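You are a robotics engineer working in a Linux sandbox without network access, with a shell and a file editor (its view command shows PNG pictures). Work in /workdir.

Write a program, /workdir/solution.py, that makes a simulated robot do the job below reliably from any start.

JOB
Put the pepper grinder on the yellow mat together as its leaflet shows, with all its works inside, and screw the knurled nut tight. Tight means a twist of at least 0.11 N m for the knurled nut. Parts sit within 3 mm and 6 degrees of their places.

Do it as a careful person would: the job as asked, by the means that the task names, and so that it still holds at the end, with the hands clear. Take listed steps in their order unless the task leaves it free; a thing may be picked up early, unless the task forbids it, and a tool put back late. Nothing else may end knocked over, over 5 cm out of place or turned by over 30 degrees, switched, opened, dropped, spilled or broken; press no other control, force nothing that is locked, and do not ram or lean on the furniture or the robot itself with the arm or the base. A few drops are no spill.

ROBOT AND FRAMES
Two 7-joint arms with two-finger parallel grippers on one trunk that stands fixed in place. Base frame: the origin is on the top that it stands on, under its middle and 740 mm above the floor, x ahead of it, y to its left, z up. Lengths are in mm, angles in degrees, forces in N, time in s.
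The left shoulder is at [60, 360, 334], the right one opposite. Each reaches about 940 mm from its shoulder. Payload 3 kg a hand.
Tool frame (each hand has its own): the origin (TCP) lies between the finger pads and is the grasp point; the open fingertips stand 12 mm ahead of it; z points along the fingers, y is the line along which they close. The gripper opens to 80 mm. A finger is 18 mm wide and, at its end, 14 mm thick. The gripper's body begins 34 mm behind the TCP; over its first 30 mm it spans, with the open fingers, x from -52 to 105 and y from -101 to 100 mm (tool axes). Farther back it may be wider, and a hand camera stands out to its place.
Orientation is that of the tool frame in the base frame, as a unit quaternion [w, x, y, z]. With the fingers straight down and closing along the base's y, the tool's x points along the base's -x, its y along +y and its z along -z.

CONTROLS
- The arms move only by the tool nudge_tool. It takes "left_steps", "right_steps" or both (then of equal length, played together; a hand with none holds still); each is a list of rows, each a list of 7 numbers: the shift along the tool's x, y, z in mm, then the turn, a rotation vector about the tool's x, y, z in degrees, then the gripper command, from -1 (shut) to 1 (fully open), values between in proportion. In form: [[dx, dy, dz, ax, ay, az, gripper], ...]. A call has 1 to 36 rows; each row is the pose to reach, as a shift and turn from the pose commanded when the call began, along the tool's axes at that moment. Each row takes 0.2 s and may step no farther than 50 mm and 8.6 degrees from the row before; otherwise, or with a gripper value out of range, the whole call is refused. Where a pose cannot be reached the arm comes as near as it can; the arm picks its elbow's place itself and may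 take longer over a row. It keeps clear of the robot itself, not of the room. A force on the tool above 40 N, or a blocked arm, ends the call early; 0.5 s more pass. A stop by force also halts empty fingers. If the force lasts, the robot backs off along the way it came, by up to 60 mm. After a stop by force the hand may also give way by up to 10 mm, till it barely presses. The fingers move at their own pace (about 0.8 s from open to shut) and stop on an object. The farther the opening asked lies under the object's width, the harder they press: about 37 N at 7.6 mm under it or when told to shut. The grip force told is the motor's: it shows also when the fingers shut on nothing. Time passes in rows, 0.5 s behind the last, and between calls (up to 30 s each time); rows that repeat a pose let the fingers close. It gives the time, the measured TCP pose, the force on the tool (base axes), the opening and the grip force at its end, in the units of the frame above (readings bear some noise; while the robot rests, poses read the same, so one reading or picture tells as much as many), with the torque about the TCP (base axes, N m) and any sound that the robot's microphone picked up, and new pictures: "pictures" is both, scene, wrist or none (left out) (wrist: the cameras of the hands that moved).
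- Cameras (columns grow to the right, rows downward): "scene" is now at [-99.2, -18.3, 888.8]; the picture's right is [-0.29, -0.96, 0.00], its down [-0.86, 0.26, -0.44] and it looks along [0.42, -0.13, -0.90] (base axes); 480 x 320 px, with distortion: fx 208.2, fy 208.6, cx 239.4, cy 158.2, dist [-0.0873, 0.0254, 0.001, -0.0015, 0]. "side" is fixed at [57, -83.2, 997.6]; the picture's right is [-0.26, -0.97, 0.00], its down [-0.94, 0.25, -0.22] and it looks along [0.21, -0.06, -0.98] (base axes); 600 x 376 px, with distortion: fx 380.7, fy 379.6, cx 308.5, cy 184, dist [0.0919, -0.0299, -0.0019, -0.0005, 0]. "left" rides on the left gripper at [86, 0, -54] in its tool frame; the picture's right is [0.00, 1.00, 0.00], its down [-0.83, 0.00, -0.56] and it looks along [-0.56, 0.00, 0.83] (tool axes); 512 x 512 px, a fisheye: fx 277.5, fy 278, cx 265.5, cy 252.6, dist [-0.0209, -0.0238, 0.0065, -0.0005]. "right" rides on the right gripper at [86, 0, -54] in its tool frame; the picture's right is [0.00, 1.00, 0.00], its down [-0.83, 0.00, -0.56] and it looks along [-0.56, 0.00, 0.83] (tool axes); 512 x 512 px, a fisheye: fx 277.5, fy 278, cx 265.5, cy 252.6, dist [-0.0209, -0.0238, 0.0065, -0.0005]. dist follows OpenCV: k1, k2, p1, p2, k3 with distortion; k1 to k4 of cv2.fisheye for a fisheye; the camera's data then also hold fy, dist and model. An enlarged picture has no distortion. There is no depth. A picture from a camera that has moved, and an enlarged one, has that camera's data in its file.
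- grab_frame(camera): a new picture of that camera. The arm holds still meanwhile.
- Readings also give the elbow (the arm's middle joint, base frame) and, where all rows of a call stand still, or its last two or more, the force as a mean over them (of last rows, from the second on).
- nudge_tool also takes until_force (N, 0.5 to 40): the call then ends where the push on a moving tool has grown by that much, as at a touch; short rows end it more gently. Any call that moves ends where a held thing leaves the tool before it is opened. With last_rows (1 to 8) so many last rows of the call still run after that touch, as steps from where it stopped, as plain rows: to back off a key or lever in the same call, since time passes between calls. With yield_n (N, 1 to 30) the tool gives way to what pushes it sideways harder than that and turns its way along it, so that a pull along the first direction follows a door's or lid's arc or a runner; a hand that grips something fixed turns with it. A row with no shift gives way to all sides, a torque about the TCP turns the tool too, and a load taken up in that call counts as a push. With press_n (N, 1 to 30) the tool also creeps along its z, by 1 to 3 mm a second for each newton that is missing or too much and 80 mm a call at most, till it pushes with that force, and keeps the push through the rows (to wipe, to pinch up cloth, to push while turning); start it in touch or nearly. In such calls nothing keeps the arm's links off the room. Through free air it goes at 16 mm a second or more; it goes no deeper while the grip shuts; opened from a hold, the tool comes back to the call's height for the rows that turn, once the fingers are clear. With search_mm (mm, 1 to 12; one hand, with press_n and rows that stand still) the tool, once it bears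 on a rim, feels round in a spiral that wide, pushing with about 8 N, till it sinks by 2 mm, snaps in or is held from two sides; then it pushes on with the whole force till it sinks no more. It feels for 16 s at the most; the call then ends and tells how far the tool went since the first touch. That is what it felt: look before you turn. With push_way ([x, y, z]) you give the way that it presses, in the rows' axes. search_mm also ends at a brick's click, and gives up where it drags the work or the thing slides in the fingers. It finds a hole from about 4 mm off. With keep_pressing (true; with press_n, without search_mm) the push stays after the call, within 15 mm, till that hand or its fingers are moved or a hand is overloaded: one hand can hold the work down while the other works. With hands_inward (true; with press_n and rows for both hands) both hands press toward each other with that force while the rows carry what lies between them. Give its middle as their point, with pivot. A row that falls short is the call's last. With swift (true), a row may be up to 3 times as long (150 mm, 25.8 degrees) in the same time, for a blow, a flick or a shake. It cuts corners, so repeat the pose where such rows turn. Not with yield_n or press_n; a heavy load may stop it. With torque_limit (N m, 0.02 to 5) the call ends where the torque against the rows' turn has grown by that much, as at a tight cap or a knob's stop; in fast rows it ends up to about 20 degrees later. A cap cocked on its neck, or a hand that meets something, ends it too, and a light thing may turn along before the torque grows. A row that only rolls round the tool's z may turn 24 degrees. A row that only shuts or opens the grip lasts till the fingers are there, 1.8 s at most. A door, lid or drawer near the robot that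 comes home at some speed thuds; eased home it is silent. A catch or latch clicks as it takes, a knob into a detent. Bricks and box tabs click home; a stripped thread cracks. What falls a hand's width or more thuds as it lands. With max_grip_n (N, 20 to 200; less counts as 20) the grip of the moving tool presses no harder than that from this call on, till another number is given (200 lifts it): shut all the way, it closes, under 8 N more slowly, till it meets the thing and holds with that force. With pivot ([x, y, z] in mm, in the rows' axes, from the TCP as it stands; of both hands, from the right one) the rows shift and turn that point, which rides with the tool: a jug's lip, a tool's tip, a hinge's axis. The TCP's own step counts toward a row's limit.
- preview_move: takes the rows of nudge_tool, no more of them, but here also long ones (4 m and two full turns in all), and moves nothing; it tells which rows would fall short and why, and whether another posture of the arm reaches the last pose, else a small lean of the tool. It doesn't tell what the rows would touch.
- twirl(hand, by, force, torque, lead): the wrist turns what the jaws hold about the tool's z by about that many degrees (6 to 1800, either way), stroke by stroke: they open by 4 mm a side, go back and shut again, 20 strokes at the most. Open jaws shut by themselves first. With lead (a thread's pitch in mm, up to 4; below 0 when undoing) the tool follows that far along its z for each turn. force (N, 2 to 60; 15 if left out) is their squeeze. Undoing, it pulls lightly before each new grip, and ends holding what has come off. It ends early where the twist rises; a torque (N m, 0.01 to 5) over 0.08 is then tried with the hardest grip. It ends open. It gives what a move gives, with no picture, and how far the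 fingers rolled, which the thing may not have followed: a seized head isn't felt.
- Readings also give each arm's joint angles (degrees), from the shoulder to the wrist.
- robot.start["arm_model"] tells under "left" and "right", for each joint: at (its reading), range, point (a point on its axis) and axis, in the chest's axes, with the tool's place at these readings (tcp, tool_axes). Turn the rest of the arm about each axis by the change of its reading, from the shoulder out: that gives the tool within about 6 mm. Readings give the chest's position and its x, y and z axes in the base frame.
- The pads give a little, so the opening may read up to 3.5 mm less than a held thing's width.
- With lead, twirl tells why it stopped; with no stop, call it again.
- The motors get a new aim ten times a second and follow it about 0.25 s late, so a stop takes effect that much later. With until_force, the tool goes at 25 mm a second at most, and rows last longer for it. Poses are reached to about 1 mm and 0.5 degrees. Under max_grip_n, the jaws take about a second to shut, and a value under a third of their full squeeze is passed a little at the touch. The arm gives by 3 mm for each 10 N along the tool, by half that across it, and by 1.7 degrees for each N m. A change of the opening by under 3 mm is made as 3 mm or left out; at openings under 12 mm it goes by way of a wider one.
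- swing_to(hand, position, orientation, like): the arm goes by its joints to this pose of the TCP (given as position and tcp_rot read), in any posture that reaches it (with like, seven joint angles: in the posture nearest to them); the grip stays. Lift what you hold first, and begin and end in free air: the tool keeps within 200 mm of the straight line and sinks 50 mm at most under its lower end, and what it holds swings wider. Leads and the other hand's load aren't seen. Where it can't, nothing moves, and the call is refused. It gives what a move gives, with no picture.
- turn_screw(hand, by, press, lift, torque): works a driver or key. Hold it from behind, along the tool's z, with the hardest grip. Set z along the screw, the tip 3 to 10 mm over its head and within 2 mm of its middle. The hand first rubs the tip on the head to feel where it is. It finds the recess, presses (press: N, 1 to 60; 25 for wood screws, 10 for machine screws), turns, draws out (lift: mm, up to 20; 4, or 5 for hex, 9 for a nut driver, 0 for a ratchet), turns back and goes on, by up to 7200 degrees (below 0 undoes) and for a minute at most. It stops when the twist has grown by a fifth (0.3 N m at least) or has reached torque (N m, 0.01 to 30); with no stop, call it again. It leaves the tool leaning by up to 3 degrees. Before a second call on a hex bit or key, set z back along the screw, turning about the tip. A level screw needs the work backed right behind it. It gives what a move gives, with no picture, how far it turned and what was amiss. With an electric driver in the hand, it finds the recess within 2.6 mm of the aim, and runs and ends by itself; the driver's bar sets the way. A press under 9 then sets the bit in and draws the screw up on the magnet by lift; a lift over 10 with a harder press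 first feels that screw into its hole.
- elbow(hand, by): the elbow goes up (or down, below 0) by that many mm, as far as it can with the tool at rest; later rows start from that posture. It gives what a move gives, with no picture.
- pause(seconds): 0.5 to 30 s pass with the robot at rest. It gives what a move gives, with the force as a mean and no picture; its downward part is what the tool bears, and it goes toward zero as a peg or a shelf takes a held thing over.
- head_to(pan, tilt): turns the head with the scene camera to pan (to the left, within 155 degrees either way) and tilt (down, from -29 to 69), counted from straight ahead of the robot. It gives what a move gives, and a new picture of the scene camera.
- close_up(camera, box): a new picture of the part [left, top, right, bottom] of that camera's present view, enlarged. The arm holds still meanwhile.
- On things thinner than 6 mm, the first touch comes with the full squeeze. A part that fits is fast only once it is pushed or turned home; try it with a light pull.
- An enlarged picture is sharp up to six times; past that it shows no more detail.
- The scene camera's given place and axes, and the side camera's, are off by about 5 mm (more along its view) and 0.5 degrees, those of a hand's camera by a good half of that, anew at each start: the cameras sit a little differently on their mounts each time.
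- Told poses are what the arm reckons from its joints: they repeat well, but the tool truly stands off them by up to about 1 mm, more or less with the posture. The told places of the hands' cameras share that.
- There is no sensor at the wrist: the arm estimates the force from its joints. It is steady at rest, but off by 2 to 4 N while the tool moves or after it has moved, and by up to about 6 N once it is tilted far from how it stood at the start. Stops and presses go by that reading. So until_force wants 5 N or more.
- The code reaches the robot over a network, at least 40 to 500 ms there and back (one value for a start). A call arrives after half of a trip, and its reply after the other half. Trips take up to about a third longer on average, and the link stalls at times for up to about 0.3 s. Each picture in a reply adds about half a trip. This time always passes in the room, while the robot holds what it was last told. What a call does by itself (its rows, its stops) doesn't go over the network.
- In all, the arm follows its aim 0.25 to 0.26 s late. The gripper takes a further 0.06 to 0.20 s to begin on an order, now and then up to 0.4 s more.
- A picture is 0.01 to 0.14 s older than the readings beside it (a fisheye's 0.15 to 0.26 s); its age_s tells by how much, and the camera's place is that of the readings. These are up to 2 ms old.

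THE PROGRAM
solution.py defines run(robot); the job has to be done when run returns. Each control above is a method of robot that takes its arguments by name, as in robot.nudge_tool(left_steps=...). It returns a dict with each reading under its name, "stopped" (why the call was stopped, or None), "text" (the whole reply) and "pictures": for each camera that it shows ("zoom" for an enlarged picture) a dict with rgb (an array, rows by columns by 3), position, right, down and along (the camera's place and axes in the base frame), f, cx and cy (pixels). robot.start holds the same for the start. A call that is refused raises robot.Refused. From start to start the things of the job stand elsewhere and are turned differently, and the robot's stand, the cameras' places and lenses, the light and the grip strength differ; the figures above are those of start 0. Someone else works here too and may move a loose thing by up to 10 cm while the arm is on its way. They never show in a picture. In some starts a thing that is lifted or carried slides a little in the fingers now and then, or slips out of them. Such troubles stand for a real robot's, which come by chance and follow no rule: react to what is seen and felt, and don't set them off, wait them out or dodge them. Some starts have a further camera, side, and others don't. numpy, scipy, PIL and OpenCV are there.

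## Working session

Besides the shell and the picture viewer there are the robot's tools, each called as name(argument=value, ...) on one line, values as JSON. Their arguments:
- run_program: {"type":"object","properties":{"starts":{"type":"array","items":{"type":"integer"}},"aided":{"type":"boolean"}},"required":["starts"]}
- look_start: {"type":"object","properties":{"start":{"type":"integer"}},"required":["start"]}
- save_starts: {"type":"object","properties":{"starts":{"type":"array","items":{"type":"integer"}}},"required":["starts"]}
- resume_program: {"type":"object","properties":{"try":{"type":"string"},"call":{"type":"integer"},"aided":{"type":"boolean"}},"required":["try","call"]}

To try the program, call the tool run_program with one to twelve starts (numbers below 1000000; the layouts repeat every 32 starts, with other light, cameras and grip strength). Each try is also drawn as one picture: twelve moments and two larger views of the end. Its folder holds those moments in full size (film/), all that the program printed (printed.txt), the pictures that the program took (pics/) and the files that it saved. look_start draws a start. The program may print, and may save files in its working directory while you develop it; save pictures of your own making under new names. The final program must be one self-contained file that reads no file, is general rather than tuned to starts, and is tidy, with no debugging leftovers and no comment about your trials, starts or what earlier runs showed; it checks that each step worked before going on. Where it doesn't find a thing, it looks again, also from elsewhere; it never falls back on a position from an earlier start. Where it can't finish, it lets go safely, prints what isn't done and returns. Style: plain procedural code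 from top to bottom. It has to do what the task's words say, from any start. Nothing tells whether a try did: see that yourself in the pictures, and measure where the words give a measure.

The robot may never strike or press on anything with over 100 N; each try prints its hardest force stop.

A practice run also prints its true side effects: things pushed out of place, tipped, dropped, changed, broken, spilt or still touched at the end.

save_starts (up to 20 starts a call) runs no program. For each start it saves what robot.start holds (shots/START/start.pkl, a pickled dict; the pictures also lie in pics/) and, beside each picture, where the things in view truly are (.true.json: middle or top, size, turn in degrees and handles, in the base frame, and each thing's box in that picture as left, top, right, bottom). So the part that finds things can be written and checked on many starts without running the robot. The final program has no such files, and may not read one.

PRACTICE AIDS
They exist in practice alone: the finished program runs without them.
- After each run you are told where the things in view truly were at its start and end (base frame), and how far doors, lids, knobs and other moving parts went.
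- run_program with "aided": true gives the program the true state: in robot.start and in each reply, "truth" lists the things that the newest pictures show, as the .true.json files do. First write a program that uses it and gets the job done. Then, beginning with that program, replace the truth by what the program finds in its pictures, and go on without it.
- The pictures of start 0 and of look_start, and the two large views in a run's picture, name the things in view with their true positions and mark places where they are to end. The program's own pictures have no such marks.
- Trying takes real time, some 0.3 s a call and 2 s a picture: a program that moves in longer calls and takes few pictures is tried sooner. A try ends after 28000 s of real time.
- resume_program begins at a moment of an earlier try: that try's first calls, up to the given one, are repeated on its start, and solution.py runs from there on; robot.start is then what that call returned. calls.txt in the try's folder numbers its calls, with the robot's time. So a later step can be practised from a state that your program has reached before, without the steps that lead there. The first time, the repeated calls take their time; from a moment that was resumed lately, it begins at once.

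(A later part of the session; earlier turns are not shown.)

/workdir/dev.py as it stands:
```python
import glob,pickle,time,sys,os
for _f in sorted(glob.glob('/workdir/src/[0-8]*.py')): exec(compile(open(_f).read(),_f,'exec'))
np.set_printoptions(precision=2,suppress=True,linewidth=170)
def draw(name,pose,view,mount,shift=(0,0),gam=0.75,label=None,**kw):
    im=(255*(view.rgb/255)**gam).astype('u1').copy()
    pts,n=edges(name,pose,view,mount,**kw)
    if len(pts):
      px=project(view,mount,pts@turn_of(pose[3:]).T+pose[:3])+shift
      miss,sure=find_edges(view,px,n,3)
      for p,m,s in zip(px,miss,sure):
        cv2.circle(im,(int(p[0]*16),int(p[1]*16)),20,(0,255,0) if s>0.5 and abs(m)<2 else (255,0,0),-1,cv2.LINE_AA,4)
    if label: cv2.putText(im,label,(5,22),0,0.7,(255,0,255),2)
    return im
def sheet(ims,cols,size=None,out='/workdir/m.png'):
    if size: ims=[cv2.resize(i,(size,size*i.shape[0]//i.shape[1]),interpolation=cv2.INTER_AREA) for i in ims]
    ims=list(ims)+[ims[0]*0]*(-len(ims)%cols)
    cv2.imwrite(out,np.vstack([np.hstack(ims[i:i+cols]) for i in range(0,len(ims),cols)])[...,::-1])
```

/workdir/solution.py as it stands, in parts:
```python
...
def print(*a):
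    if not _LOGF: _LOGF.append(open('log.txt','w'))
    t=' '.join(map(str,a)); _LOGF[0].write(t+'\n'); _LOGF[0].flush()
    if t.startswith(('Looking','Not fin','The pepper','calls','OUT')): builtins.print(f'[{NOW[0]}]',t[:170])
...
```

```bash
cd /workdir && cat src/40_find.py src/45_survey.py
```

```text
# ---------------------------------------------------------------- finding the mat

def picture_pixels(picture, points):
    """Where points appear in a whole picture of any camera."""
    position, axes = np.array(picture["position"]), np.array([picture["right"], picture["down"], picture["along"]])
    if picture["model"] == "fisheye":
        return fisheye_pixels(picture, position, axes, points)
    seen = (points - position) @ axes.T
    lens = np.array([[picture["f"], 0, picture["cx"]], [0, picture["fy"], picture["cy"]], [0, 0, 1]])
    pixels = cv2.projectPoints(seen.reshape(-1, 3), np.zeros(3), np.zeros(3), lens, np.array(picture["dist"]))[0]
    return np.where(np.hypot(seen[..., :1], seen[..., 1:2]) < 1.7 * seen[..., 2:], pixels.reshape(*points.shape[:-1], 2), -9)


def mat_outline(pictures):
    """The corners of the largest yellow patch on the table, or None."""
    ground = np.stack(np.meshgrid(np.arange(0, 760, 4.0), np.arange(-860, 860, 4.0), [0.0]), -1)[:, :, 0]
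    yellow = np.zeros(ground.shape[:2], np.uint8)
    for picture in pictures:
        plan = cv2.remap(picture["rgb"], picture_pixels(picture, ground).astype(np.float32), None, cv2.INTER_LINEAR)
        yellow |= cv2.inRange(cv2.cvtColor(cv2.blur(plan, (3, 3)), cv2.COLOR_RGB2HSV), (12, 120, 35), (36, 255, 255))
    count, labels, stats, _ = cv2.connectedComponentsWithStats(cv2.morphologyEx(yellow, cv2.MORPH_OPEN, np.ones((5, 5))))
    if count < 2 or stats[1:, cv2.CC_STAT_AREA].max() < 1500:
        return None
    patch = ground[labels == 1 + stats[1:, cv2.CC_STAT_AREA].argmax(), :2]
    return cv2.boxPoints(cv2.minAreaRect(patch.astype(np.float32)))


def find_mat(job):
    job.mat = mat_outline([job.robot.start["pictures"]["scene"]])
    for pan in (-40, 0, 40, -70, 70):
        if job.mat is None:
            job.mat = mat_outline([job.robot.head_to(pan=pan, tilt=60)["pictures"]["scene"]])
    if job.mat is None:
        raise GiveUp("there is no yellow mat to be seen")


def choose_arm(job):
    """Parks the arm that is farther from the mat and returns the other."""
    arm, idle = sorted(job.arms.values(), key=lambda arm: abs(arm.shoulder[1] - job.mat[:, 1].mean()))
    slide(job, idle, [*idle.aim[:2], 420], until_force=15)
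    go_to(job, idle, [([350, idle.shoulder[1], 420], tool_axes(0))])
    slide(job, arm, [*arm.aim[:2], 380], until_force=15)
    return arm


def go_above(job, arm, yaw):
    """Brings the open hand high above the mat, with its camera looking along yaw. Tells whether it got there."""
    leave(job, arm)
    set_jaws(job, arm, 80)
    rot = tool_axes(yaw)
    return any(go_to(job, arm, [(np.append(job.mat.mean(0), height) + 65 * rot[:, 0], rot)]) for height in (400, 440, 480))


def measure_mat(job, arm):
    """Sees the mat's outline from close by; the leaflet stands just behind it."""
    if go_above(job, arm, 90):
        outline = mat_outline([job.robot.grab_frame(camera=arm.name)["pictures"][arm.name]])
        job.mat = job.mat if outline is None else outline
    job.leaflet_x = job.mat[:, 0].max() + 15


def calibrate(job, arm):
    """Measures the spindle from three sides, and with it how the hand's camera sits on its mount."""
    spindle, views = job.places["spindle"], []
    for yaw in (-60, 40, 140):
        ways = []
        for turn in (0, -20, 20, -40, 40):
            rot = tool_axes(yaw + turn)
            place = spindle[:3] + 185 * UP - 62 * rot[:, 0]
            ways.append(way_down(arm, [place], rot, FREE_AIR + 30, abs(turn) / 20))
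        if enter(job, arm, rank(job, arm, ways, hand_boxes(80), obstacles(job))):
            views.append(close_look(job, arm, np.vstack([circle(36, 0, 8), circle(16, TIP, 8)]) + spindle[:3]))
    if len(views) < 2:
        raise GiveUp("the spindle is out of reach")
    seen = fit_any_yaw("spindle", views, spindle, [2, 2, 0.01, 0.01, 0.01, 5], arm.mount, MOUNT_DOUBT)
    seen = fit("spindle", views, seen.pose, [1, 1, 0.01, 0.01, 0.01, 3], seen.mount, np.array([1, 1, 1, 0.3, 0.3, 0.3]))
    if seen.found.min() < 0.5:
        raise Retry("the spindle is not where it was")
    arm.mount, arm.mount_doubt = seen.mount, np.zeros(6)
    move_grinder(job, seen.pose)
    print('DBG mount', arm.mount)


# ---------------------------------------------------------------- looking round the table

def plan_view(arm, whole, tiles, area):
    """An area of the table as seen straight down from where a camera is, pieced together from its pictures."""
    camera = SimpleNamespace(position=np.array(whole["position"]), axes=np.array([whole["right"], whole["down"], whole["along"]]))
    eye, axes = mounted(camera, arm.mount)
    ground = np.stack(np.meshgrid(*(np.arange(low + 2, high, 4.0) for low, high in area.T), [0.0], indexing="ij"), -1)[:, :, 0]
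    spread = lambda pixels: cv2.resize(pixels.astype(np.float32), None, fx=8, fy=8)
    plan = cv2.remap(whole["rgb"], spread(fisheye_pixels(whole, eye, axes, ground)), None, cv2.INTER_LINEAR).astype(np.float32)
    for tile in sorted(tiles, key=lambda tile: tile.f):
        pixels = project(tile, arm.mount, ground)
        inset = np.minimum(pixels, 511 - pixels).min(2)
        piece = cv2.remap(tile.rgb, spread(pixels), None, cv2.INTER_LINEAR)
        if (inset > 0).any():
            exposure = np.median((plan[4::8, 4::8][inset > 0] + 1) / (piece[4::8, 4::8][inset > 0] + 1), axis=0)
            plan += np.clip(spread(inset) / 12, 0, 1)[..., None] * (piece * exposure - plan)
    cy, cx = (eye[:2] - area[0]) * 2 - 0.5
    return make_view(dict(rgb=plan, f=2 * eye[2], cx=cx, cy=cy, position=eye, right=[0, 1, 0], down=[1, 0, 0], along=-UP))


def halved(picture):
    return cv2.resize(picture, None, fx=0.5, fy=0.5, interpolation=cv2.INTER_AREA)


def align_plans(plans):
    """Shifts two plan views, taken from opposite sides, so that the table itself coincides in them."""
    first, second = (halved(np.log(plan.rgb[..., 0] + 20) - np.log(plan.rgb[..., 2] + 20)) for plan in plans)
    shift = np.array(cv2.minMaxLoc(cv2.matchTemplate(second, first[90:-90, 90:-90], cv2.TM_CCOEFF_NORMED)[74:-74, 74:-74])[3]) - 16
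    plans[0].centre, plans[1].centre = plans[0].centre - shift, plans[1].centre + shift


def prepare_plan(job, plan):
    """Adds the mat's colour, and maps (1 mm a pixel) of what is unexplained and of the edges in eight directions."""
    (left, top), (right, bottom) = np.sort(project(plan, np.zeros(6), np.insert(job.mat, 2, 0, axis=1)), axis=0)[1:3].astype(int)
    plan.mat_colour = np.median(plan.rgb[top:bottom:8, left:right:8], axis=(0, 1))
    du, dv = plan.slopes
    uu, uv, vv = (halved((a * b).sum(2)) for a, b in ((du, du), (du, dv), (dv, dv)))
    across = [np.sqrt(np.abs(uu * c * c + 2 * uv * c * s + vv * s * s)) for c, s, _ in circle(1, 0, 16)[:8].astype(np.float32)]
    clear = [np.clip((across[k] - 1.2 * across[k - 4] - 2) / 6, 0, 1) for k in range(8)]
    plan.edges = np.array([cv2.dilate(layer, np.ones((3, 3))) for layer in clear])
    plan.unexplained = np.ones(uu.shape, np.uint8)


def outlines(plan, name, pose):
    """Convex polygons that cover a part in a plan view."""
    profiles = [SHAPES[name]["profile"]]
    if name == "spindle":
        profiles = [[(FOOT_RADIUS, 0), (FOOT_RADIUS, FOOT_HEIGHT)], [(4, 0), (4, TIP)]]
    to_pixels = lambda points: project(plan, np.zeros(6), points @ turn_of(pose[3:]).T + pose[:3])
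    return [silhouette(profile, to_pixels)[2] for profile in profiles]


def explain(plans, name, pose):
    """Takes a part that has been found out of the search for the others."""
    for plan in plans:
        for outline in outlines(plan, name, pose):
            cv2.fillConvexPoly(plan.unexplained, np.round(outline / 2).astype(np.int32), 0)
            cv2.polylines(plan.unexplained, [np.round(outline / 2).astype(np.int32)], True, 0, 4)
        plan.edges *= plan.unexplained


def resting_pose(name, place, tilt, yaw, height):
    """The pose of a part that rests at a tilt, with its top toward yaw and its middle over place."""
    pose = pose_of(np.zeros(3), spin(yaw) @ turn_of([0, tilt, 0]))
    middle = turn_of(pose[3:])[:2, 2] * size_of(name)[1] / 2
    profile = np.array(SHAPES[name]["profile"] + [(FOOT_RADIUS, 0)] * (name == "spindle"))
    pose[:3] = *(place[:2] - middle), MAT + height + (profile @ [np.sin(np.radians(tilt)), -np.cos(np.radians(tilt))]).max()
    return pose


def edge_scores(plans, name, pose, steps):
    """The share of a part's unhidden edges that the plan views show, for the pose shifted by all these steps in x and y."""
    shown, unhidden, count = 0, 0, 0
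    for plan in plans:
        points, normals = (column[::2] for column in edges(name, pose, plan, np.zeros(6), False))
        points = points @ turn_of(pose[3:]).T + pose[:3]
        gain = plan.position[2] / (plan.position[2] - points[:, 2])
        pixels = (project(plan, np.zeros(6), points)[..., None] / 2 + gain[:, None, None] * steps + 0.25).astype(int)
        rows, columns = (np.clip(pixels[:, 1 - k], 0, plan.unexplained.shape[k] - 1) for k in (0, 1))
        direction = np.round(heading(normals.T) / 22.5).astype(int) % 8
        shown = shown + plan.edges[direction[:, None, None], rows[:, :, None], columns[:, None]].sum(0)
        unhidden = unhidden + plan.unexplained[rows[:, :, None], columns[:, None]].sum(0)
        count += len(points)
    return shown / (0.8 * unhidden + 0.2 * count + 1e-6)


def sightings(plans, name, tilts, cells, height=0):
    """The likeliest poses of a part at these tilts and this height over the table, within 50 mm of some places."""
    steps, found = np.arange(-50, 51, 2.0), []
    for tilt in tilts:
        turn = 180 if len(SHAPES[name]["rests"]) == 2 and name != "spindle" else 360
        for yaw in np.arange(0, turn, min(15, 450 / size_of(name)[1]) if tilt % 180 else 360):
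            for cell in cells:
                scores = edge_scores(plans, name, resting_pose(name, cell, tilt, yaw, height), steps)
                best = np.unravel_index(scores.argmax(), scores.shape)
                found.append((scores[best], cell + steps[list(best)], tilt, yaw))
    chosen = []
    for score, place, tilt, yaw in sorted(found, key=lambda sighting: -sighting[0]):
        alike = [other for other in chosen if np.linalg.norm(other[0] - place) < 25]
        if len(chosen) < 8 and len(alike) < 4 and all(other[1] != tilt or abs((other[2] - yaw + 180) % 360 - 180) > 40 for other in alike):
            chosen.append((place, tilt, yaw))
    return [resting_pose(name, *sighting, height) for sighting in chosen]


def colour_misfit(plans, name, pose):
    """How far the colour within a part's outline is from what it should be; 0 within the usual spread."""
    ratios = []
    for plan in plans:
        inside = cv2.fillConvexPoly(np.zeros_like(plan.unexplained), np.round(outlines(plan, name, pose)[0] / 2).astype(np.int32), 1)
        ratios.append((plan.rgb[::2, ::2][cv2.erode(inside, np.ones((3, 3))) & plan.unexplained > 0] + 10) / (plan.mat_colour + 10))
    red, green, blue = np.log(np.median(np.vstack(ratios + [np.ones(3)]), axis=0))
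    off = np.abs(np.array([green, red - green, blue - green]) - SHAPES[name]["colour"])
    return np.maximum(off / [0.35, 0.12, 0.4] - 1, 0).sum()


def weigh(plans, name, pose):
    """Fits a sighting to the plan views, and gives it a merit that is near 1 where edges and colour bear it out."""
    seen = fit(name, plans, pose, [2, 2, 0.1, 0.01, 0.01, 5], np.zeros(6), keyed=False, slack=1.0)
    shown = edge_scores(plans, name, seen.pose, np.zeros(1))[0, 0]
    seen.name, seen.merit = name, (2 * shown + seen.found.mean() + seen.found.max()) / 4 - 0.2 * colour_misfit(plans, name, seen.pose)
    return seen


def middle_of(name, pose):
    return pose[:3] + turn_of(pose[3:])[:, 2] * size_of(name)[1] / 2


def best_rest(plans, seen):
    """Compares a sighting with the part's other ways to rest in that place. The more edges one accounts for, the better."""
    rivals = sightings(plans, seen.name, SHAPES[seen.name]["rests"], [middle_of(seen.name, seen.pose)[:2]])
    edge_count = lambda pose: np.mean([len(edges(seen.name, pose, plan, np.zeros(6), False)[0]) for plan in plans])
    return max([seen] + [weigh(plans, seen.name, pose) for pose in rivals], key=lambda seen: seen.merit + edge_count(seen.pose) / 700)


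def is_possible(job, seen):
    """A part can't be where another is, nor on the leaflet, whose drawings look much like it."""
    middle = middle_of(seen.name, seen.pose)[:2]
    apart = all(np.linalg.norm(middle_of(name, pose)[:2] - middle) > 12 for name, pose in job.places.items())
    return apart and middle[0] < job.leaflet_x + 30


def find_loose_parts(job, plans, cells):
    """Notes the loose parts that the plan views show: first those that stand clear, then toppled and half hidden ones."""
    loose = [name for name in SHAPES if name not in job.done or len(job.done) == 1]
    for thorough, least in ((False, 0.72), (False, 0.66), (True, 0.58)):
        sighted = []
        for name in (name for name in loose if name not in job.places):
            tilts = [tilt for tilt in SHAPES[name]["rests"] if thorough or tilt % 180 == 0]
            sighted += [weigh(plans, name, pose) for pose in sightings(plans, name, tilts, cells)]
        for seen in sorted((seen for seen in sighted if seen.merit > least), key=lambda seen: -seen.merit):
            if seen.name not in job.places and is_possible(job, seen) and weigh(plans, seen.name, seen.pose).merit > least:
                job.places[seen.name] = best_rest(plans, seen).pose
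                print('DBG found', seen.name, thorough, job.places[seen.name], round(seen.merit, 2))
                explain(plans, seen.name, job.places[seen.name])


def find_grinder(job, plans, cells):
    """Notes where the spindle stands with the parts that are on it, going by the topmost large one."""
    name = [name for name in job.done if name in ("spindle", "body", "head")][-1]
    sighted = [weigh(plans, name, pose) for pose in sightings(plans, name, [0], cells, SEAT.get(name, 0))]
    seen = max(sighted, key=lambda seen: seen.merit)
    print('DBG grinder', name, seen.pose, round(seen.merit, 2))
    if seen.merit > 0.5:
        move_grinder(job, np.array([*seen.pose[:2], MAT, 0, 0, job.spindle_yaw]))
        for name in job.done:
            explain(plans, name, job.places[name])


def plan_from(job, arm, yaw):
    """A plan view of the mat and what is around it, from high above, looking along yaw."""
    middle = np.append(job.mat.mean(0).round(), 0)
    if not go_above(job, arm, yaw):
        raise Retry("the hand can't get above the mat")
    whole = job.robot.grab_frame(camera=arm.name)["pictures"][arm.name]
    tile = np.column_stack([CORNERS * [90, 110], np.zeros(4)])
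    tiles = [close_look(job, arm, middle + [x, y, 0] + tile) for x in (-230, -50, 130) for y in (-220, 0, 220)]
    return plan_view(arm, whole, tiles, middle[:2] + [[-340, -400], [260, 400]])


def look_round(job, arm):
    """Finds anew where the grinder and the loose parts are; while one is missing, it looks again from other sides."""
    cells, found = [job.mat.mean(0) + [x, y] for x in range(-280, 221, 100) for y in range(-300, 301, 100)], {}
    for _ in range(3):
        yaw, job.looks, job.places = (90, 45, 135)[job.looks % 3], job.looks + 1, {}
        plans = [plan_from(job, arm, yaw), plan_from(job, arm, yaw - 180)]
        align_plans(plans)
        for plan in plans:
            prepare_plan(job, plan)
        if len(job.done) > 1:
            find_grinder(job, plans, cells)
        find_loose_parts(job, plans, cells)
        if len(job.done) == 1 and "spindle" in job.places:
            doubt = [1, 1, 0.1, 0.01, 0.01, 5]
            job.places["spindle"] = fit_any_yaw("spindle", plans, job.places["spindle"], doubt, np.zeros(6), slack=1.0).pose
        job.places = found = {**found, **job.places}
        if len(found) == len(SHAPES):
            return
    if "spindle" not in found:
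        raise GiveUp("the spindle is nowhere to be seen")
```

```bash
cd /workdir && cat src/50_hand.py
```

```text
# ---------------------------------------------------------------- taking and setting down

def look_at(job, arm, name, pose, doubt):
    """Fits a part to one new picture of it."""
    return fit_any_yaw(name, [close_look(job, arm, surface(name, pose))], pose, doubt, arm.mount, arm.mount_doubt)


def load_pose(arm, rot=None):
    rot = arm.rot if rot is None else rot
    return pose_of(arm.position + rot @ arm.load.foot, rot @ arm.load.rot)


def load_points(arm):
    return surface(arm.load.name, pose_of(arm.load.foot, arm.load.rot))


def loaded_boxes(arm):
    return np.vstack([hand_boxes(WIDTH[arm.load.name] + JAW_ROOM), [[load_points(arm).min(0), load_points(arm).max(0)]]])


def note_load(arm, pose):
    arm.load.foot, arm.load.rot = (pose[:3] - arm.position) @ arm.rot, arm.rot.T @ turn_of(pose[3:])


def check_load(job, arm):
    """Sees how the part sits in the hand now. A long one that is held level may have swung down between the pads."""
    name, pose = arm.load.name, load_pose(arm)
    if arm.load.tilt < STANDING or size_of(name)[1] < 50:
        lean = 2 if arm.load.tilt < STANDING else 5
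        return note_load(arm, look_at(job, arm, name, pose, [1.5, 1.5, 2, lean, lean, 4]).pose)
    swings = [Rot.from_rotvec(arm.rot[:, 1] * angle, degrees=True).as_matrix() for angle in sorted(range(-90, 91, 6), key=abs)]
    poses = [pose_of(arm.position + swing @ (pose[:3] - arm.position), swing @ turn_of(pose[3:])) for swing in swings]
    poses = [other for other in poses if tilt_of(other) < tilt_of(pose) + 7]
    view = close_look(job, arm, np.vstack([surface(name, other) for other in poses]))
    note_load(arm, best_fit(name, [view], poses, [4, 4, 4, 3, 3, 3], arm.mount, arm.mount_doubt).pose)


def upright(arm):
    """The tool's orientation that is nearest to its present one and has the load upright."""
    pose = load_pose(arm)
    return turn_of([pose[3], pose[4], 0]).T @ arm.rot


def hand_depth(rot, boxes):
    """How far boxes in the tool frame reach down below the TCP."""
    return -(box_corners(boxes) @ rot[2]).min()


def grip_place(name, pose, rot):
    """Where the TCP goes to grip a part, standing or toppled."""
    along = FINGERTIPS[name] + (6 if tilt_of(pose) > STANDING else hand_depth(rot, hand_boxes(0)[:4]))
    place = pose[:3] + turn_of(pose[3:])[:, 2] * (along if tilt_of(pose) < UPSIDE_DOWN else min(along, size_of(name)[1] - along))
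    lowest = hand_depth(rot, hand_boxes(0)) + 2
    return place + np.clip(lowest - place[2], 0, 19 - min(place[2], 19)) * UP


def will_thread(name, lean):
    """Whether a part in a grip at this lean can be put on the spindle. The nut has to be turned by the wrist alone."""
    return lean < 6 and (name != "nut" or lean > -6)


def grip_angles(name, pose):
    """Yaw, lean and cost of the grips on a part. A toppled part is gripped so as to leave room for turning it up."""
    if tilt_of(pose) < STANDING:
        yaws = pose[5] + np.arange(0, 360, 90 if name == "spindle" else 15)
        return [(yaw, lean, abs(lean) / 12 + (0 if will_thread(name, lean) else 6)) for lean in LEANS for yaw in yaws]
    toward_foot = [(180, lean, (45 - lean) / 8) for lean in (45, 34, 24, 20, 10, -10)]
    toward_foot += [(0, lean, (70 + lean) / 8) for lean in (-65, -55, -45, -41, -25, 0)]
    yaws = [heading(turn_of(pose[3:])[:, 2])] if tilt_of(pose) < UPSIDE_DOWN else range(0, 360, 30)
    return [(yaw + half_turn, lean, cost) for yaw in yaws for half_turn, lean, cost in toward_foot]


def grips(job, arm, name, without=()):
    """Ways down to a part on the table, the best first."""
    ways = []
    for yaw, lean, cost in grip_angles(name, job.places[name]):
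        rot = tool_axes(yaw, lean)
        place = grip_place(name, job.places[name], rot)
        ways.append(way_down(arm, np.linspace(place + HOVER * UP, place, 4), rot, FREE_AIR + place[2], cost))
    return rank(job, arm, ways, hand_boxes(WIDTH[name] + JAW_ROOM), obstacles(job, [name, *without]))


def take(job, arm, name):
    """Grips a part on the table and lifts it into free air. Tells whether there was a way to it."""
    arm.jaws = WIDTH[name] + JAW_ROOM
    if not enter(job, arm, grips(job, arm, name)):
        return False
    seen = look_at(job, arm, name, job.places[name], [3, 3, 0.5, 0.01, 0.01, 5])
    if seen.found[0] < 0.35:
        raise Retry(f"the {name} is not where it was")
    job.places[name] = seen.pose
    place = grip_place(name, seen.pose, arm.rot)
    slide(job, arm, place + 0.8 * HOVER * UP)
    if not slide(job, arm, place, step=5, until_force=8):
        raise Retry(f"the fingers met something on the way to the {name}")
    set_jaws(job, arm, 0, max_grip_n=GRIP)
    if abs(arm.opening - WIDTH[name] + 1) > 4:
        set_jaws(job, arm, WIDTH[name] + JAW_ROOM)
        raise Retry(f"the fingers didn't shut on the {name}")
    pose = job.places.pop(name)
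    pose[:3] += arm.rot[:, 1] * np.dot(arm.position - place, arm.rot[:, 1])
    arm.load = SimpleNamespace(name=name, width=arm.opening, tilt=tilt_of(pose))
    note_load(arm, pose)
    leave(job, arm)
    check_load(job, arm)
    return True


def handiness(job, arm, name, spots):
    """How good places on the table are for a part: over 0 well on the mat, in easy reach and clear of the leaflet."""
    inside = np.array([cv2.pointPolygonTest(job.mat, tuple(map(float, spot[:2])), True) for spot in spots])
    reach = np.linalg.norm(spots[:, :2] - arm.shoulder[:2], axis=1)
    return np.min([inside - 28, reach - (345 if name in ("spindle", "nut") else 300), 660 - reach, job.leaflet_x - 40 - spots[:, 0]], axis=0)


def free_spots(job, arm, name):
    """Roomy places on the mat, the best first."""
    low, high = job.mat.min(0), job.mat.max(0)
    spots = np.array([[x, y, MAT] for x in np.arange(low[0], high[0], 15) for y in np.arange(low[1], high[1], 15)])
    points, handy = obstacles(job, [name])[::3], handiness(job, arm, name, spots)
    room = (np.linalg.norm(spots[:, None, :2] - points[:, :2], axis=2) + 25 * (points[:, 2] < 40)).min(1)
    chosen = []
    for k in np.argsort(-np.minimum(room, 130) - np.minimum(handy, 45) * 1.5):
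        if room[k] > 40 + size_of(name)[0] and handy[k] > 8 and all(np.linalg.norm(spots[k] - spot) > 35 for spot in chosen):
            chosen.append(spots[k])
    return chosen


def putting_turns(arm):
    """Orientations of the tool in which to let the load go, each with a cost.

    A toppled part is turned so far that it drops on its foot; failing that, on to its side; failing that, not at all.
    """
    if arm.load.tilt < STANDING:
        return [(upright(arm), 0.0)]
    name, turns = arm.load.name, []
    foot = FOOT_RADIUS if name == "spindle" else SHAPES[name]["profile"][0][0]
    tipping = np.degrees(np.arctan2(2 * foot, size_of(name)[1]))
    for rot in (tool_axes(0, lean) for lean in range(-69, 50, 4)):
        tilt = tilt_of(load_pose(arm, rot))
        if tilt < 0.75 * tipping:
            turns.append((rot, 6 * tilt / tipping))
        elif 75 < tilt < min(125, arm.load.tilt - 30):
            turns.append((rot, 10 + abs(tilt - 90) / 8))
        elif abs(tilt - arm.load.tilt) < 2.5:
            turns.append((rot, 22.0))
    return turns


def resting_place(arm, spot, rot):
    """The TCP's place for having the load down on a spot, and how much higher the hand has to stay for its own sake."""
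    points = load_points(arm) @ rot.T
    place = spot - [*points.mean(0)[:2], points[:, 2].min()]
    return place, max(0, hand_depth(rot, hand_boxes(0)) + 1.5 - place[2])


def ways_to_spot(job, arm, spot):
    ways = []
    for unturned, cost in putting_turns(arm):
        for rot in (spin(turn) @ unturned for turn in range(0, 360, 15)):
            place, drop = resting_place(arm, spot, rot)
            stops = np.linspace(place + (drop + HOVER) * UP, place + drop * UP, 4)
            ways.append(way_down(arm, stops, rot, FREE_AIR + stops[-1, 2], cost + drop / 3))
    return rank(job, arm, ways, loaded_boxes(arm), obstacles(job))


def set_down(job, arm):
    """Puts the part in the hand on a free spot of the mat."""
    name = arm.load.name
    for spot in free_spots(job, arm, name)[:10]:
        if not enter(job, arm, ways_to_spot(job, arm, spot)):
            continue
        check_load(job, arm)
        rot = upright(arm) if arm.load.tilt < STANDING else arm.rot
        place, drop = resting_place(arm, spot, rot)
        if slide(job, arm, place + (drop + 8) * UP, rot, step=10, until_force=8):
            lowest = max(place[2] - 2, hand_depth(rot, hand_boxes(0)) + 1)
            slide(job, arm, [*place[:2], lowest], step=2, until_force=6)
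        if arm.position[2] < place[2] + drop + 4:
            job.places[name], was_standing = load_pose(arm) * [1, 1, 0, 0, 0, 1] + [0, 0, MAT, 0, 0, 0], arm.load.tilt < STANDING
            let_go(job, arm)
            leave(job, arm)
            if not was_standing:
                raise Retry(f"the toppled {name} has been turned")
            return
    raise GiveUp(f"there is no room to set the {name} down")


def let_go(job, arm):
    name, arm.load = arm.load.name, None
    set_jaws(job, arm, WIDTH[name] + JAW_ROOM)


def clear_way_to(job, arm, name):
    """Moves a neighbour that hems a part in."""
    loose = [other for other in job.places if other != name and (other not in job.done or len(job.done) == 1)]
    loose.sort(key=lambda other: np.linalg.norm(job.places[other][:2] - job.places[name][:2]) - size_of(other)[1])
    usable = len(grips(job, arm, name))
    for without in [[other] for other in loose[:4]] + [loose[k:] for k in range(len(loose) - 1)]:
        if len(grips(job, arm, name, without)) > usable and take(job, arm, without[0]):
            set_down(job, arm)
            if without[0] == "spindle":
                raise Retry(f"the spindle had to make way for the {name}")
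            return
    raise GiveUp(f"the {name} is out of reach")
```

```bash
cd /workdir && cat src/55_thread.py src/60_nut.py src/80_main.py
```

```text
# ---------------------------------------------------------------- putting the parts on the spindle

def spindle_tip(job):
    pose = job.places["spindle"]
    return pose[:3] + turn_of(pose[3:])[:, 2] * TIP


def seated_pose(job, name):
    spindle = job.places["spindle"]
    return np.array([*spindle[:2], spindle[2] + SEAT[name], 0, 0, spindle[5]])


def move_grinder(job, pose):
    """Notes a new place of the spindle, and of all that is on it."""
    job.places["spindle"], job.spindle_yaw = pose, pose[5]
    job.places.update({name: seated_pose(job, name) for name in job.done[1:]})


def look_at_spindle(job, arm, stops):
    """Measures the spindle's tip anew, from these places of the hand."""
    spindle, views = job.places["spindle"] * [1, 1, 0, 0, 0, 1] + [0, 0, MAT, 0, 0, 0], []
    for stop in stops:
        slide(job, arm, stop, until_force=12)
        views.append(close_look(job, arm, column(9, 112, 136) + spindle[:3]))
    seen = fit_any_yaw("spindle", views, spindle, [1.5, 1.5, 0.7, 0.1, 0.1, 3], arm.mount)
    if seen.found.min() < 0.3:
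        raise Retry("the spindle is not where it was")
    move_grinder(job, seen.pose)


def over_grinder(job, arm, lowest):
    """Brings the empty hand upright over the grinder, on a way that leads down to this height."""
    spindle, ways = job.places["spindle"], []
    for yaw in spindle[5] + np.arange(0, 360, 90):
        rot = tool_axes(yaw)
        stops = [spindle[:3] + 165 * UP + 20 * rot[:, 0], spindle[:3] + 165 * UP, spindle[:3] + lowest * UP]
        ways.append(way_down(arm, stops, rot, FREE_AIR + 15))
    arm.jaws = 80
    if not enter(job, arm, rank(job, arm, ways, hand_boxes(80), obstacles(job, list(SHAPES)))):
        raise GiveUp("the grinder is out of reach")


def is_seated(job, arm, name, slack=3.0):
    """Looks whether a part sits in its place on the spindle."""
    over_grinder(job, arm, 160)
    look_at_spindle(job, arm, arm.way.path[LEAD:LEAD + 1])
    pose = seated_pose(job, name)
    seen = look_at(job, arm, name, pose, [0.5, 0.5, 3, 1.5, 1.5, 3])
    return seen.found[0] > 0.3 and abs(seen.pose[2] - pose[2]) < slack


def press_bush(job, arm):
    """Presses the guide bush home with the fingertips on either side of the shaft; twisting it centres the body."""
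    home = SEAT["bush"] + size_of("bush")[1] + 12
    over_grinder(job, arm, home)
    look_at_spindle(job, arm, arm.way.path[LEAD:LEAD + 2])
    home = job.places["spindle"][:3] + home * UP
    set_jaws(job, arm, 14)
    slide(job, arm, home + 12 * UP, step=4, until_force=10)
    slide(job, arm, home + 2 * UP, step=1.5)
    for force in (7, 10, 20, 26, 32):
        slide(job, arm, [*home[:2], arm.position[2] - force / STIFFNESS - 1], step=1.5)
        print('DBG press', force, arm.position[2] - home[2], arm.force)
        if force >= 20 and arm.position[2] < home[2] + 0.9:
            return slide(job, arm, home + 8 * UP, step=3)
        for by in (35, -70, 35):
            wind(job, arm, arm.aim, by)
    raise GiveUp("the guide bush doesn't go home")


def ways_on(job, arm):
    """Ways that carry the load past two places for a look at the spindle, over it, and down as far as the hand can go."""
    name, spindle, tip, level = arm.load.name, job.places["spindle"], spindle_tip(job), upright(arm)
    if not will_thread(name, -np.degrees(np.arcsin(level[2, 0]))):
        return []
    keyed = "square" in SHAPES[name]
    turns = spindle[5] - load_pose(arm, level)[5] + np.arange(0, 360, 90) if keyed else np.arange(0, 360, 20)
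    lowest = spindle[:3] + max(SEAT[name], LOWEST.get(name, 0)) * UP
    shaft = column(3, 100, TIP) + spindle[:3]
    while gap_to_points(lowest - level @ arm.load.foot, level, np.array(HAND_BOXES, float), shaft) < 2.5:
        lowest = lowest + UP
    ways = []
    for rot in (spin(turn) @ level for turn in turns):
        over, camera = tip + 15 * UP - rot @ arm.load.foot, rot @ CAMERA_PLACE * [1, 1, 0]
        aside = over - camera * max(1 - 20 / np.linalg.norm(camera), (size_of(name)[0] + 18) / np.linalg.norm(camera))
        stops = [aside - 18 * rot[:, 1], aside + 18 * rot[:, 1], *np.linspace(over, lowest - rot @ arm.load.foot, 4)]
        ways.append(way_down(arm, stops, rot, FREE_AIR + over[2] - TIP - 15))
        ways[-1].depth = tip[2] - lowest[2]
    ways = rank(job, arm, ways, loaded_boxes(arm), obstacles(job, job.done))
    return [way for way in ways if name != "nut" or room_to_wind(arm, way.posture) > 200]


def line_up(job, arm):
    """Brings the load over the spindle's tip, both newly measured. Returns the TCP's place for the load on the tip."""
    look_at_spindle(job, arm, arm.way.path[LEAD:LEAD + 2])
    check_load(job, arm)
    rot = upright(arm)
    if "square" in SHAPES[arm.load.name]:
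        rot = spin((job.places["spindle"][5] - load_pose(arm)[5] + 45) % 90 - 45) @ rot
    slide(job, arm, spindle_tip(job) + 12 * UP - rot @ arm.load.foot, rot, until_force=8)
    return spindle_tip(job) - rot @ arm.load.foot


def thread(job, arm):
    """Threads the load on the spindle, lowers it as far as the hand can go, and lets it slide home."""
    for dx, dy, twist in PROBES:
        aim = line_up(job, arm) + [dx, dy, 0]
        slide(job, arm, aim + 4 * UP, spin(twist) @ arm.rot, until_force=8)
        slide(job, arm, aim - arm.way.depth * UP, step=2.5, until_force=7)
        print('DBG insert', (dx, dy, twist), 'depth', aim[2] - arm.position[2], 'of', arm.way.depth, arm.force)
        if aim[2] - arm.position[2] > arm.way.depth - 2.5:
            return let_go(job, arm)
        slide(job, arm, [*arm.aim[:2], aim[2] + 15], step=5)
    raise GiveUp(f"the {arm.load.name} doesn't go on")


def carry_to_spindle(job, arm, name):
    """Takes a part in a grip that will do at the spindle, and goes to the first stop of a way there."""
    for _ in range(5):
        if not take(job, arm, name):
            clear_way_to(job, arm, name)
        elif arm.load.tilt < STANDING and enter(job, arm, ways_on(job, arm)):
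            return
        else:
            set_down(job, arm)
    raise GiveUp(f"the {name} can't be brought to the spindle")


# ---------------------------------------------------------------- screwing the nut down

def room_to_wind(arm, joints):
    """How far the wrist can still roll clockwise in a posture."""
    low, high = arm.model["range"][6]
    return (high - joints[6] if arm.model["axis"][6] @ arm.model["tool_axes"][2] > 0 else joints[6] - low) - 14


def start_nut(job, arm):
    """Sets the nut in the hand on the spindle's tip and gives it its first turn."""
    aim = line_up(job, arm)
    slide(job, arm, aim + 3 * UP, until_force=8)
    slide(job, arm, aim - 6 * UP, step=1.5, until_force=6)
    print('DBG nut depth', aim[2] - arm.position[2], arm.force)
    slide(job, arm, arm.aim - 1.5 * UP, step=1)
    by = min(room_to_wind(arm, arm.joints), STROKE)
    wind(job, arm, arm.aim + arm.rot @ arm.load.foot, by, by / 360 * PITCH)
    slide(job, arm, [*arm.aim[:2], arm.position[2]])
    job.places["nut"] = load_pose(arm)
    let_go(job, arm)


def nut_grip(job):
    """Where the TCP goes to grip the nut on the spindle, with the fingertips well clear of the head."""
    nut = job.places["nut"]
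    return np.array([*nut[:2], max(nut[2], MAT + SEAT["nut"]) + 17])


def look_at_nut(job, arm):
    """Rolls the open hand back for a new stroke and sees how far above its seat the nut is."""
    slide(job, arm, nut_grip(job), tool_axes(heading(-arm.rot[:, 0])))
    if room_to_wind(arm, arm.joints) < STROKE - 5:
        wind(job, arm, arm.aim, room_to_wind(arm, arm.joints) - STROKE)
    seen = look_at(job, arm, "nut", job.places["nut"] * [1, 1, 1, 0, 0, 0], [1.2, 1.2, 1, 0.1, 0.1, 1])
    if seen.found[0] < 0.3:
        raise Retry("the nut is not on the spindle")
    job.places["spindle"][:2] = seen.pose[:2]
    move_grinder(job, job.places["spindle"])
    job.places["nut"] = seen.pose
    return seen.pose[2] - MAT - SEAT["nut"]


def twists_felt(job, arm):
    """Winds a stroke in short steps, for as long as the fingertips stay off the head; returns the twist at each."""
    twists = []
    for _ in range(STROKE // 20):
        wind(job, arm, arm.aim, 20, step=5)
        if arm.position[2] < MAT + SEAT["nut"] + 13.5:
            break
        lag = Rot.from_matrix(arm.measured_rot @ arm.rot.T).as_rotvec(degrees=True)[2]
        twists.append((2 * arm.torque[2] + lag / 1.7) / 3)
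        DBG.append((arm.torque[2], lag / 1.7, arm.force[2], arm.position[2]))
    print('DBG twist %.3f' % np.mean(twists[1:] or [0]), len(twists), 'tq,lag,F,z', np.mean(DBG[1:] or [0], 0), np.std(DBG[1:] or [0], 0), arm.position[2], 'spindle', TRUTH.get('spindle')); DBG.clear()
    return twists[1:]


def grip_nut(job, arm, sink):
    """Grips the nut and bears down on it, so that the mat keeps the grinder from turning along."""
    slide(job, arm, nut_grip(job))
    set_jaws(job, arm, 0, max_grip_n=200)
    if abs(arm.opening - WIDTH["nut"]) > 3.5:
        set_jaws(job, arm, WIDTH["nut"] + JAW_ROOM)
        raise Retry("the fingers didn't shut on the nut")
    slide(job, arm, arm.aim - sink * UP, step=2)


def release_nut(job, arm):
    slide(job, arm, [*arm.aim[:2], arm.position[2] + 0.5], step=3)
    set_jaws(job, arm, WIDTH["nut"] + JAW_ROOM)


def return_to_nut(job, arm):
    """Brings the open hand back to a nut that is already on the spindle."""
    over_grinder(job, arm, SEAT["nut"] + 17)
    seen = look_at(job, arm, "nut", seated_pose(job, "nut") + [0, 0, 3, 0, 0, 0], [2, 2, 3, 0.1, 0.1, 1])
    if seen.found[0] < 0.3:
        raise GiveUp("the knurled nut is nowhere to be seen")
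    job.places["nut"], arm.jaws = seen.pose, WIDTH["nut"] + JAW_ROOM
    slide(job, arm, nut_grip(job) + 20 * UP, until_force=8)


def screw_nut(job, arm):
    """Runs the nut down stroke by stroke, then tightens it against the grinder's grip on the mat."""
    for stroke in range(12):
        if look_at_nut(job, arm) < 0.6 and stroke > 6:
            break
        grip_nut(job, arm, 2.5)
        wind(job, arm, arm.aim, STROKE, STROKE / 360 * PITCH)
        release_nut(job, arm)
    idle, strokes, sink = np.mean(twists_felt(job, arm)), [], 9.5
    for _ in range(9):
        look_at_nut(job, arm)
        grip_nut(job, arm, sink)
        twists = twists_felt(job, arm)
        release_nut(job, arm)
        if len(twists) < 8:
            sink -= 1
            continue
        strokes.append(np.mean(twists) - idle)
        if len(strokes) >= 3 and np.mean(strokes[-2:]) > TIGHT and look_at_nut(job, arm) < 2:
            return
        sink += 0.5 * (strokes[-1] < TIGHT + 0.03)
    raise GiveUp("the knurled nut doesn't get tight")


# ---------------------------------------------------------------- the job

def ready_spindle(job, arm):
    """Has the spindle stand where it can be worked on, as long as it can be moved. The bare spindle is measured."""
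    bare = len(job.done) == 1
    for _ in range(4):
        spindle = job.places["spindle"]
        handy = "body" in job.done or handiness(job, arm, "spindle", spindle[None])[0] > (0 if bare else -25)
        if handy and tilt_of(spindle) < STANDING:
            return calibrate(job, arm) if bare else move_grinder(job, spindle)
        if take(job, arm, "spindle"):
            set_down(job, arm)
        else:
            clear_way_to(job, arm, "spindle")
    raise GiveUp("the spindle can't be brought to the mat")


def put_on(job, arm, name):
    """Takes a part from the table and puts it on the spindle. One that isn't on the table has to be there already."""
    if name in job.places:
        carry_to_spindle(job, arm, name)
        (start_nut if name == "nut" else thread)(job, arm)
    elif name == "nut":
        return_to_nut(job, arm)
    elif not is_seated(job, arm, name, 12):
        raise GiveUp(f"the {name} is nowhere to be seen")


def fit_part(job, arm, name):
    """Brings a part to its place in the grinder, and sees that it is there."""
    put_on(job, arm, name)
    if name == "nut":
        return screw_nut(job, arm)
    if name == "bush":
        press_bush(job, arm)
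    if not is_seated(job, arm, name):
        raise Retry(f"the {name} is not in its place")


def work_on(job, arm, name):
    """Does the step for one part, anew from a look round whenever something turns out otherwise than expected."""
    for attempt in range(10):
        try:
            if arm.load is not None:
                set_down(job, arm)
            if attempt > 0 or name not in job.places:
                look_round(job, arm)
            ready_spindle(job, arm)
            fit_part(job, arm, name)
            job.done.append(name)
            return move_grinder(job, job.places["spindle"])
        except Retry as trouble:
            print(f"Looking round again: {trouble}.")
    raise GiveUp(f"the {name} keeps going astray")


def stand_clear(job, arm):
    """Puts down what the hand holds, if need be, and lifts the hand well away."""
    for step in (set_down, leave):
        try:
            if step is leave or arm.load is not None:
                step(job, arm)
        except (GiveUp, Retry, job.robot.Refused) as trouble:
            print(f"While clearing away: {trouble}.")


def run(robot):
    job, arm = make_job(robot), None
    try:
        find_mat(job)
        arm = choose_arm(job)
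        measure_mat(job, arm)
        for name in SEAT:
            work_on(job, arm, name)
        print("The pepper grinder is put together and its nut is tight.")
    except (GiveUp, robot.Refused) as reason:
        print(f"Not finished: {reason}. Not fitted: {', '.join(name for name in SHAPES if name not in job.done)}.")
    if arm is not None:
        stand_clear(job, arm)
```

```bash
cd /workdir && cat mk.sh src/85_dbg.txt src/94_head.txt src/95_x.txt ed.py showlog.py; ls runs | tail -30; cat t13.py
```

```text
#!/bin/bash
cat src/[0-8]*.py src/85_dbg.txt "$@" > solution.py; python3 -m pyflakes solution.py 2>/dev/null | head; python3 -c "import ast;ast.parse(open('solution.py').read())"

import pickle,time
import builtins
_LOGF=[]
def print(*a):
    if not _LOGF: _LOGF.append(open('log.txt','w'))
    t=' '.join(map(str,a)); _LOGF[0].write(t+'\n'); _LOGF[0].flush()
    if t.startswith(('Looking','Not fin','The pepper','calls','OUT')): builtins.print(f'[{NOW[0]}]',t[:170])
np.set_printoptions(precision=2,suppress=True,linewidth=200)
N={'grinder spindle':'spindle','grinding cone':'cone','grinding ring':'ring','grinder spring':'spring','grinder body':'body','guide bush':'bush','grinder head':'head','knurled nut':'nut'}
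DBG=[]; LOG=[]; WASHELD={}; RAW={}; TRUTH={}; NOW=[0,0]
def pack(v): return dict(rgb=np.clip(v.rgb,0,255).astype('u1'),f=v.f,cx=v.centre[0],cy=v.centre[1],position=v.position,right=v.axes[0],down=v.axes[1],along=v.axes[2])
_best_fit=best_fit
def best_fit(name,views,poses,doubt,mount,mount_doubt=0.0,**kw):
    import inspect
    tag=[f.function for f in inspect.stack(0)[1:6] if f.function not in ('look_at','fit_any_yaw')][0]; pose=poses[0]
    r=_best_fit(name,views,poses,doubt,mount,mount_doubt,**kw)
    if tag=='look_round': print('  survey spindle',r.pose,r.found,'T',TRUTH.get(name)); return r
    print(f'  [{NOW[0]}] fit {len(LOG)}',tag,name,r.pose,'d',r.pose-pose,'found',r.found,'T',TRUTH.get(name))
    LOG.append(dict(tag=tag,name=name,pics=[pack(v) for v in views],guess=np.array(pose,float),doubt=np.array(doubt,float),md=mount_doubt,mount0=mount,pose=r.pose.copy(),mount=r.mount,shifts=r.shifts,found=r.found,call=NOW[0],truth=TRUTH.get(name)))
    return r
_find_loose=find_loose_parts
def find_loose_parts(job,plans,cells):
    t0=time.process_time(); _find_loose(job,plans,cells)
    print(f'  [{NOW[0]}] survey {job.looks} cpu %.0f'%(time.process_time()-t0),'missing',[n for n in SHAPES if n not in job.places],{n:(middle_of(n,p)[:2]-TRUTH[n][:2]).round().tolist()+[round(tilt_of(p)),TRUTH[n][4]] for n,p in job.places.items() if n in TRUTH})
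    pickle.dump(dict(plans=[dict(pack(p),rgb=cv2.imencode('.jpg',pack(p)['rgb'],[1,96])[1]) for p in plans],places=dict(job.places),done=list(job.done),mat=job.mat,truth=dict(TRUTH)),open(f'survey{job.looks}.pkl','wb'))
_enter=enter
def enter(job,arm,ways):
    ok=_enter(job,arm,ways); w=arm.way
    if not ok: print(f'  [{NOW[0]}] enter: none of',len(ways))
    else: print(f'  [{NOW[0]}] enter #{[x is w for x in ways].index(True)} of {len(ways)} lean %.0f'%np.degrees(np.arcsin(w.rots[-1][2,0])*-1),'arc' if np.abs(w.rots[0]-w.rots[-1]).max()>0.01 else '','cost %.1f gap %.0f'%(w.cost,w.gap),w.path[-1],arm.joints.round())
    return ok
_make_job=make_job; JOB=[]
def make_job(robot):
    JOB.append(_make_job(robot)); return JOB[0]
_run=run
def run(robot):
    instrument(robot)
    try: _run(robot)
    finally: pickle.dump(LOG,open('log.pkl','wb')); print('calls',NOW[0],'cpu',time.process_time())
def instrument(robot):
    def note(r):
        for t in r.get('truth',[]) or []:
            if t['name'] in N:
                n=N[t['name']]; new=np.array([*t['centre'],t['yaw'],t['tilt']])
                if n in TRUTH and JOB:
                    old=TRUTH[n]; held=any(a.load is not None and a.load.name==n for a in JOB[0].arms.values())
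                    if not held and (np.linalg.norm(new[:2]-old[:2])>4 or abs(new[4]-old[4])>3) and not WASHELD.get(n): print(f'  [{NOW[0]}] !! truth moved',n,old,'->',new)
                    WASHELD[n]=held
                TRUTH[n]=new; RAW[n]=t
    note(robot.start)
    for m in ('nudge_tool','twirl','swing_to','preview_move','close_up','grab_frame','pause','head_to','elbow'):
        def wrap(f,m):
            def g(**kw):
                try: r=f(**kw)
                except robot.Refused as e: print(f'  [{NOW[0]}] REFUSED',m,e); raise
                NOW[0]+=1
                note(r)
                ex=[l[:230] for l in r['text'].split('\n') if l and not l.startswith(('left_','right_','chest','head pan','time_s','right joints','left joints'))]
                if m=='preview_move': ex=[e[:150] for e in ex] if 'fall short' in r['text'] else []
                if m in('close_up','grab_frame'): ex=[]
                if ex: print(f'  [{NOW[0]}] >>',m,ex)
                return r
            return g
        setattr(robot,m,wrap(getattr(robot,m),m))
def resumed(robot,s,mount):
    robot.start['pictures']=pickle.load(open(f'/workdir/shots/{s}/start.pkl','rb'))['pictures']
    job=make_job(robot); arm=job.arms['right']; arm.mount=np.array(mount,float); job.leaflet_x=515
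    return job,arm
def tr(*names): return {k:TRUTH[k].tolist() for k in names if k in TRUTH}
_so=swing_once
def swing_once(job,arm,p,r,q):
    ok=_so(job,arm,p,r,q); print('OUT',ok,np.round(q),np.round(p),'now',arm.joints.round()); return ok
def once(job,arm,p,r):
    index,tracks,strains=follow(arm,np.array([[p]],float),np.array([[r]])); return swing_once(job,arm,np.array(p,float),r,tracks[strains.argmin(),0])
def _run(robot):
    job,arm=resumed(robot,1,[0]*6); arm.jaws=0.0
    for k in range(3):
        if any(once(job,arm,p,tool_axes(y)) for p in ([420,-200,230],[400,-200,400]) for y in (100,-60)): break
        slide(job,arm,arm.aim+70*UP); print('OUT up',arm.position,arm.joints)
def sub(f,a,b,cnt=1):
    f='/workdir/src/'+f; s=open(f).read(); assert a in s,(f,a); open(f,'w').write(s.replace(a,b,cnt))
def between(f,a,b,new):
    f='/workdir/src/'+f; s=open(f).read(); i=s.index(a); j=s.index(b,i+1) if b else len(s); open(f,'w').write(s[:i]+new+s[j:])
from dev import *
L=pickle.load(open(sys.argv[1]+'/log.pkl','rb')); tags=sys.argv[2].split(',') if len(sys.argv)>2 else None
ims=[draw(l['name'],l['pose'],make_view(p),l['mount'],l['shifts'][k],label=f"{i} {l['tag']} {l['name']}") for i,l in enumerate(L) if not tags or l['tag'] in tags or str(i) in tags for k,p in enumerate(l['pics'])]
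c=min(len(ims),6 if len(ims)>12 else 4); sheet(ims,c,min(512,1700//c))
026_start13
026_start3
026_start4
026_start5
026_start6
026_start7
026_start9
027_start6
028_start6
029_start6
030_start6
031_start1
031_start13
031_start15
031_start4
031_start7
031_start8
032_start15
033_start0
033_start1
033_start4
034_start1
035_start1
036_start1
037_start0
037_start1
037_start13
037_start15
037_start2
037_start8
from dev import *
# which grips exist over the table, regular postures only
st=pickle.load(open('shots/1/start.pkl','rb')); job=make_job(SimpleNamespace(start=st)); arm=job.arms['right']; job.leaflet_x=515
for x in (80,130,180,230,280,330,380,430,480):
    row=[]
    for y in (-640,-560,-480,-420,-360,-300,-240,-160,-80,0,60):
        job.places={'nut':np.array([x,y,0.3,0,0,0])}; w=grips(job,arm,'nut')
        row.append('   --   ' if not w else '%4.0f/%-3.0f'%(-np.degrees(np.arcsin(w[0].rots[-1][2,0])),w[0].cost))
    print(x,' '.join(row),flush=True)
```

View /workdir/start0/pics/000_side.png

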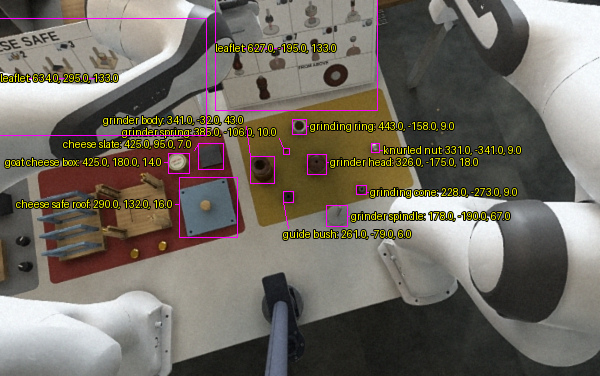

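```bash
cd /workdir && for d in runs/0{24,25,26,31,32,33,37}_start*; do [ -f $d/log.txt ] || continue; python3 - $d <<'E'
import sys,re
d=sys.argv[1]; L=open(d+'/log.txt').read().split('\n')
for i,l in enumerate(L):
    m=re.match(r'Looking round again: the (\w+) slipped',l)
    if m:
        n=m[1]; mv=[x for x in L[max(0,i-3):i+40] if '!! truth moved '+n in x]
        nxt=[x for x in L[i:i+80] if 'survey' in x and 'missing' in x][:1]
        f=[x for x in L[i:i+80] if x.startswith('DBG found '+n) ][:1]
        print(d[5:],n, mv[-1].split('->')[1] if mv else '', f[0][10:] if f else '')
E
done; ls runs/037_start0; cat runs/037_start0/printed.txt | head -20
```

```text
026_start0 nut  
026_start10 body  [ 469. -177.   26.  -80.   92.] 
026_start4 cone  
026_start4 head  
026_start5 head  
033_start0 body  body True [338.39 -60.76  28.23  91.9   -4.19 -92.61] 0.83
033_start0 body  body False [418.86 -42.02   0.29  -0.     0.     0.11] 0.81
033_start0 body  body False [419.34 -42.14   0.3   -0.    -0.     0.02] 0.86
033_start4 cone  cone False [ 428.47 -283.33    0.3    -0.      0.      0.14] 0.96
033_start4 nut  nut False [383.53 -64.37   0.3    0.    -0.    -0.01] 0.94
037_start0 body  [ 479.  -94.   26. -179.   92.] body True [476.19 -50.48  28.23  91.92   3.95 -87.54] 0.87
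037_start13 ring  ring False [ 401.85 -392.06    0.3    -0.      0.      0.05] 0.96
037_start13 head  head False [ 275.37 -386.56    0.3     0.      0.     -0.16] 0.94
037_start13 head  head False [ 274.25 -383.44    0.3    -0.      0.     -0.02] 0.94
037_start13 nut  nut False [ 435.21 -496.18   17.5  -177.13  -32.02 -159.4 ] 0.87
037_start13 nut  nut False [ 415.39 -517.06   17.5  -172.65   50.9   147.17] 0.87
037_start13 nut  nut False [ 423.72 -488.55   17.5  -174.18   45.39  150.82] 0.9
037_start2 spindle  spindle True [ 255.01 -307.68   28.62   95.91  -31.67 -108.28] 0.77
calls.txt
film
film.png
log.pkl
log.txt
pics
printed.txt
solution.py
survey1.pkl
survey2.pkl
survey3.pkl
[68] Looking round again: the cone is not where it was.
[209] Looking round again: the body slipped out of the fingers.
[234] Not finished: the body is out of reach. Not fitted: body, bush, head, nut.
[234] calls 234 cpu 53.206517311
```

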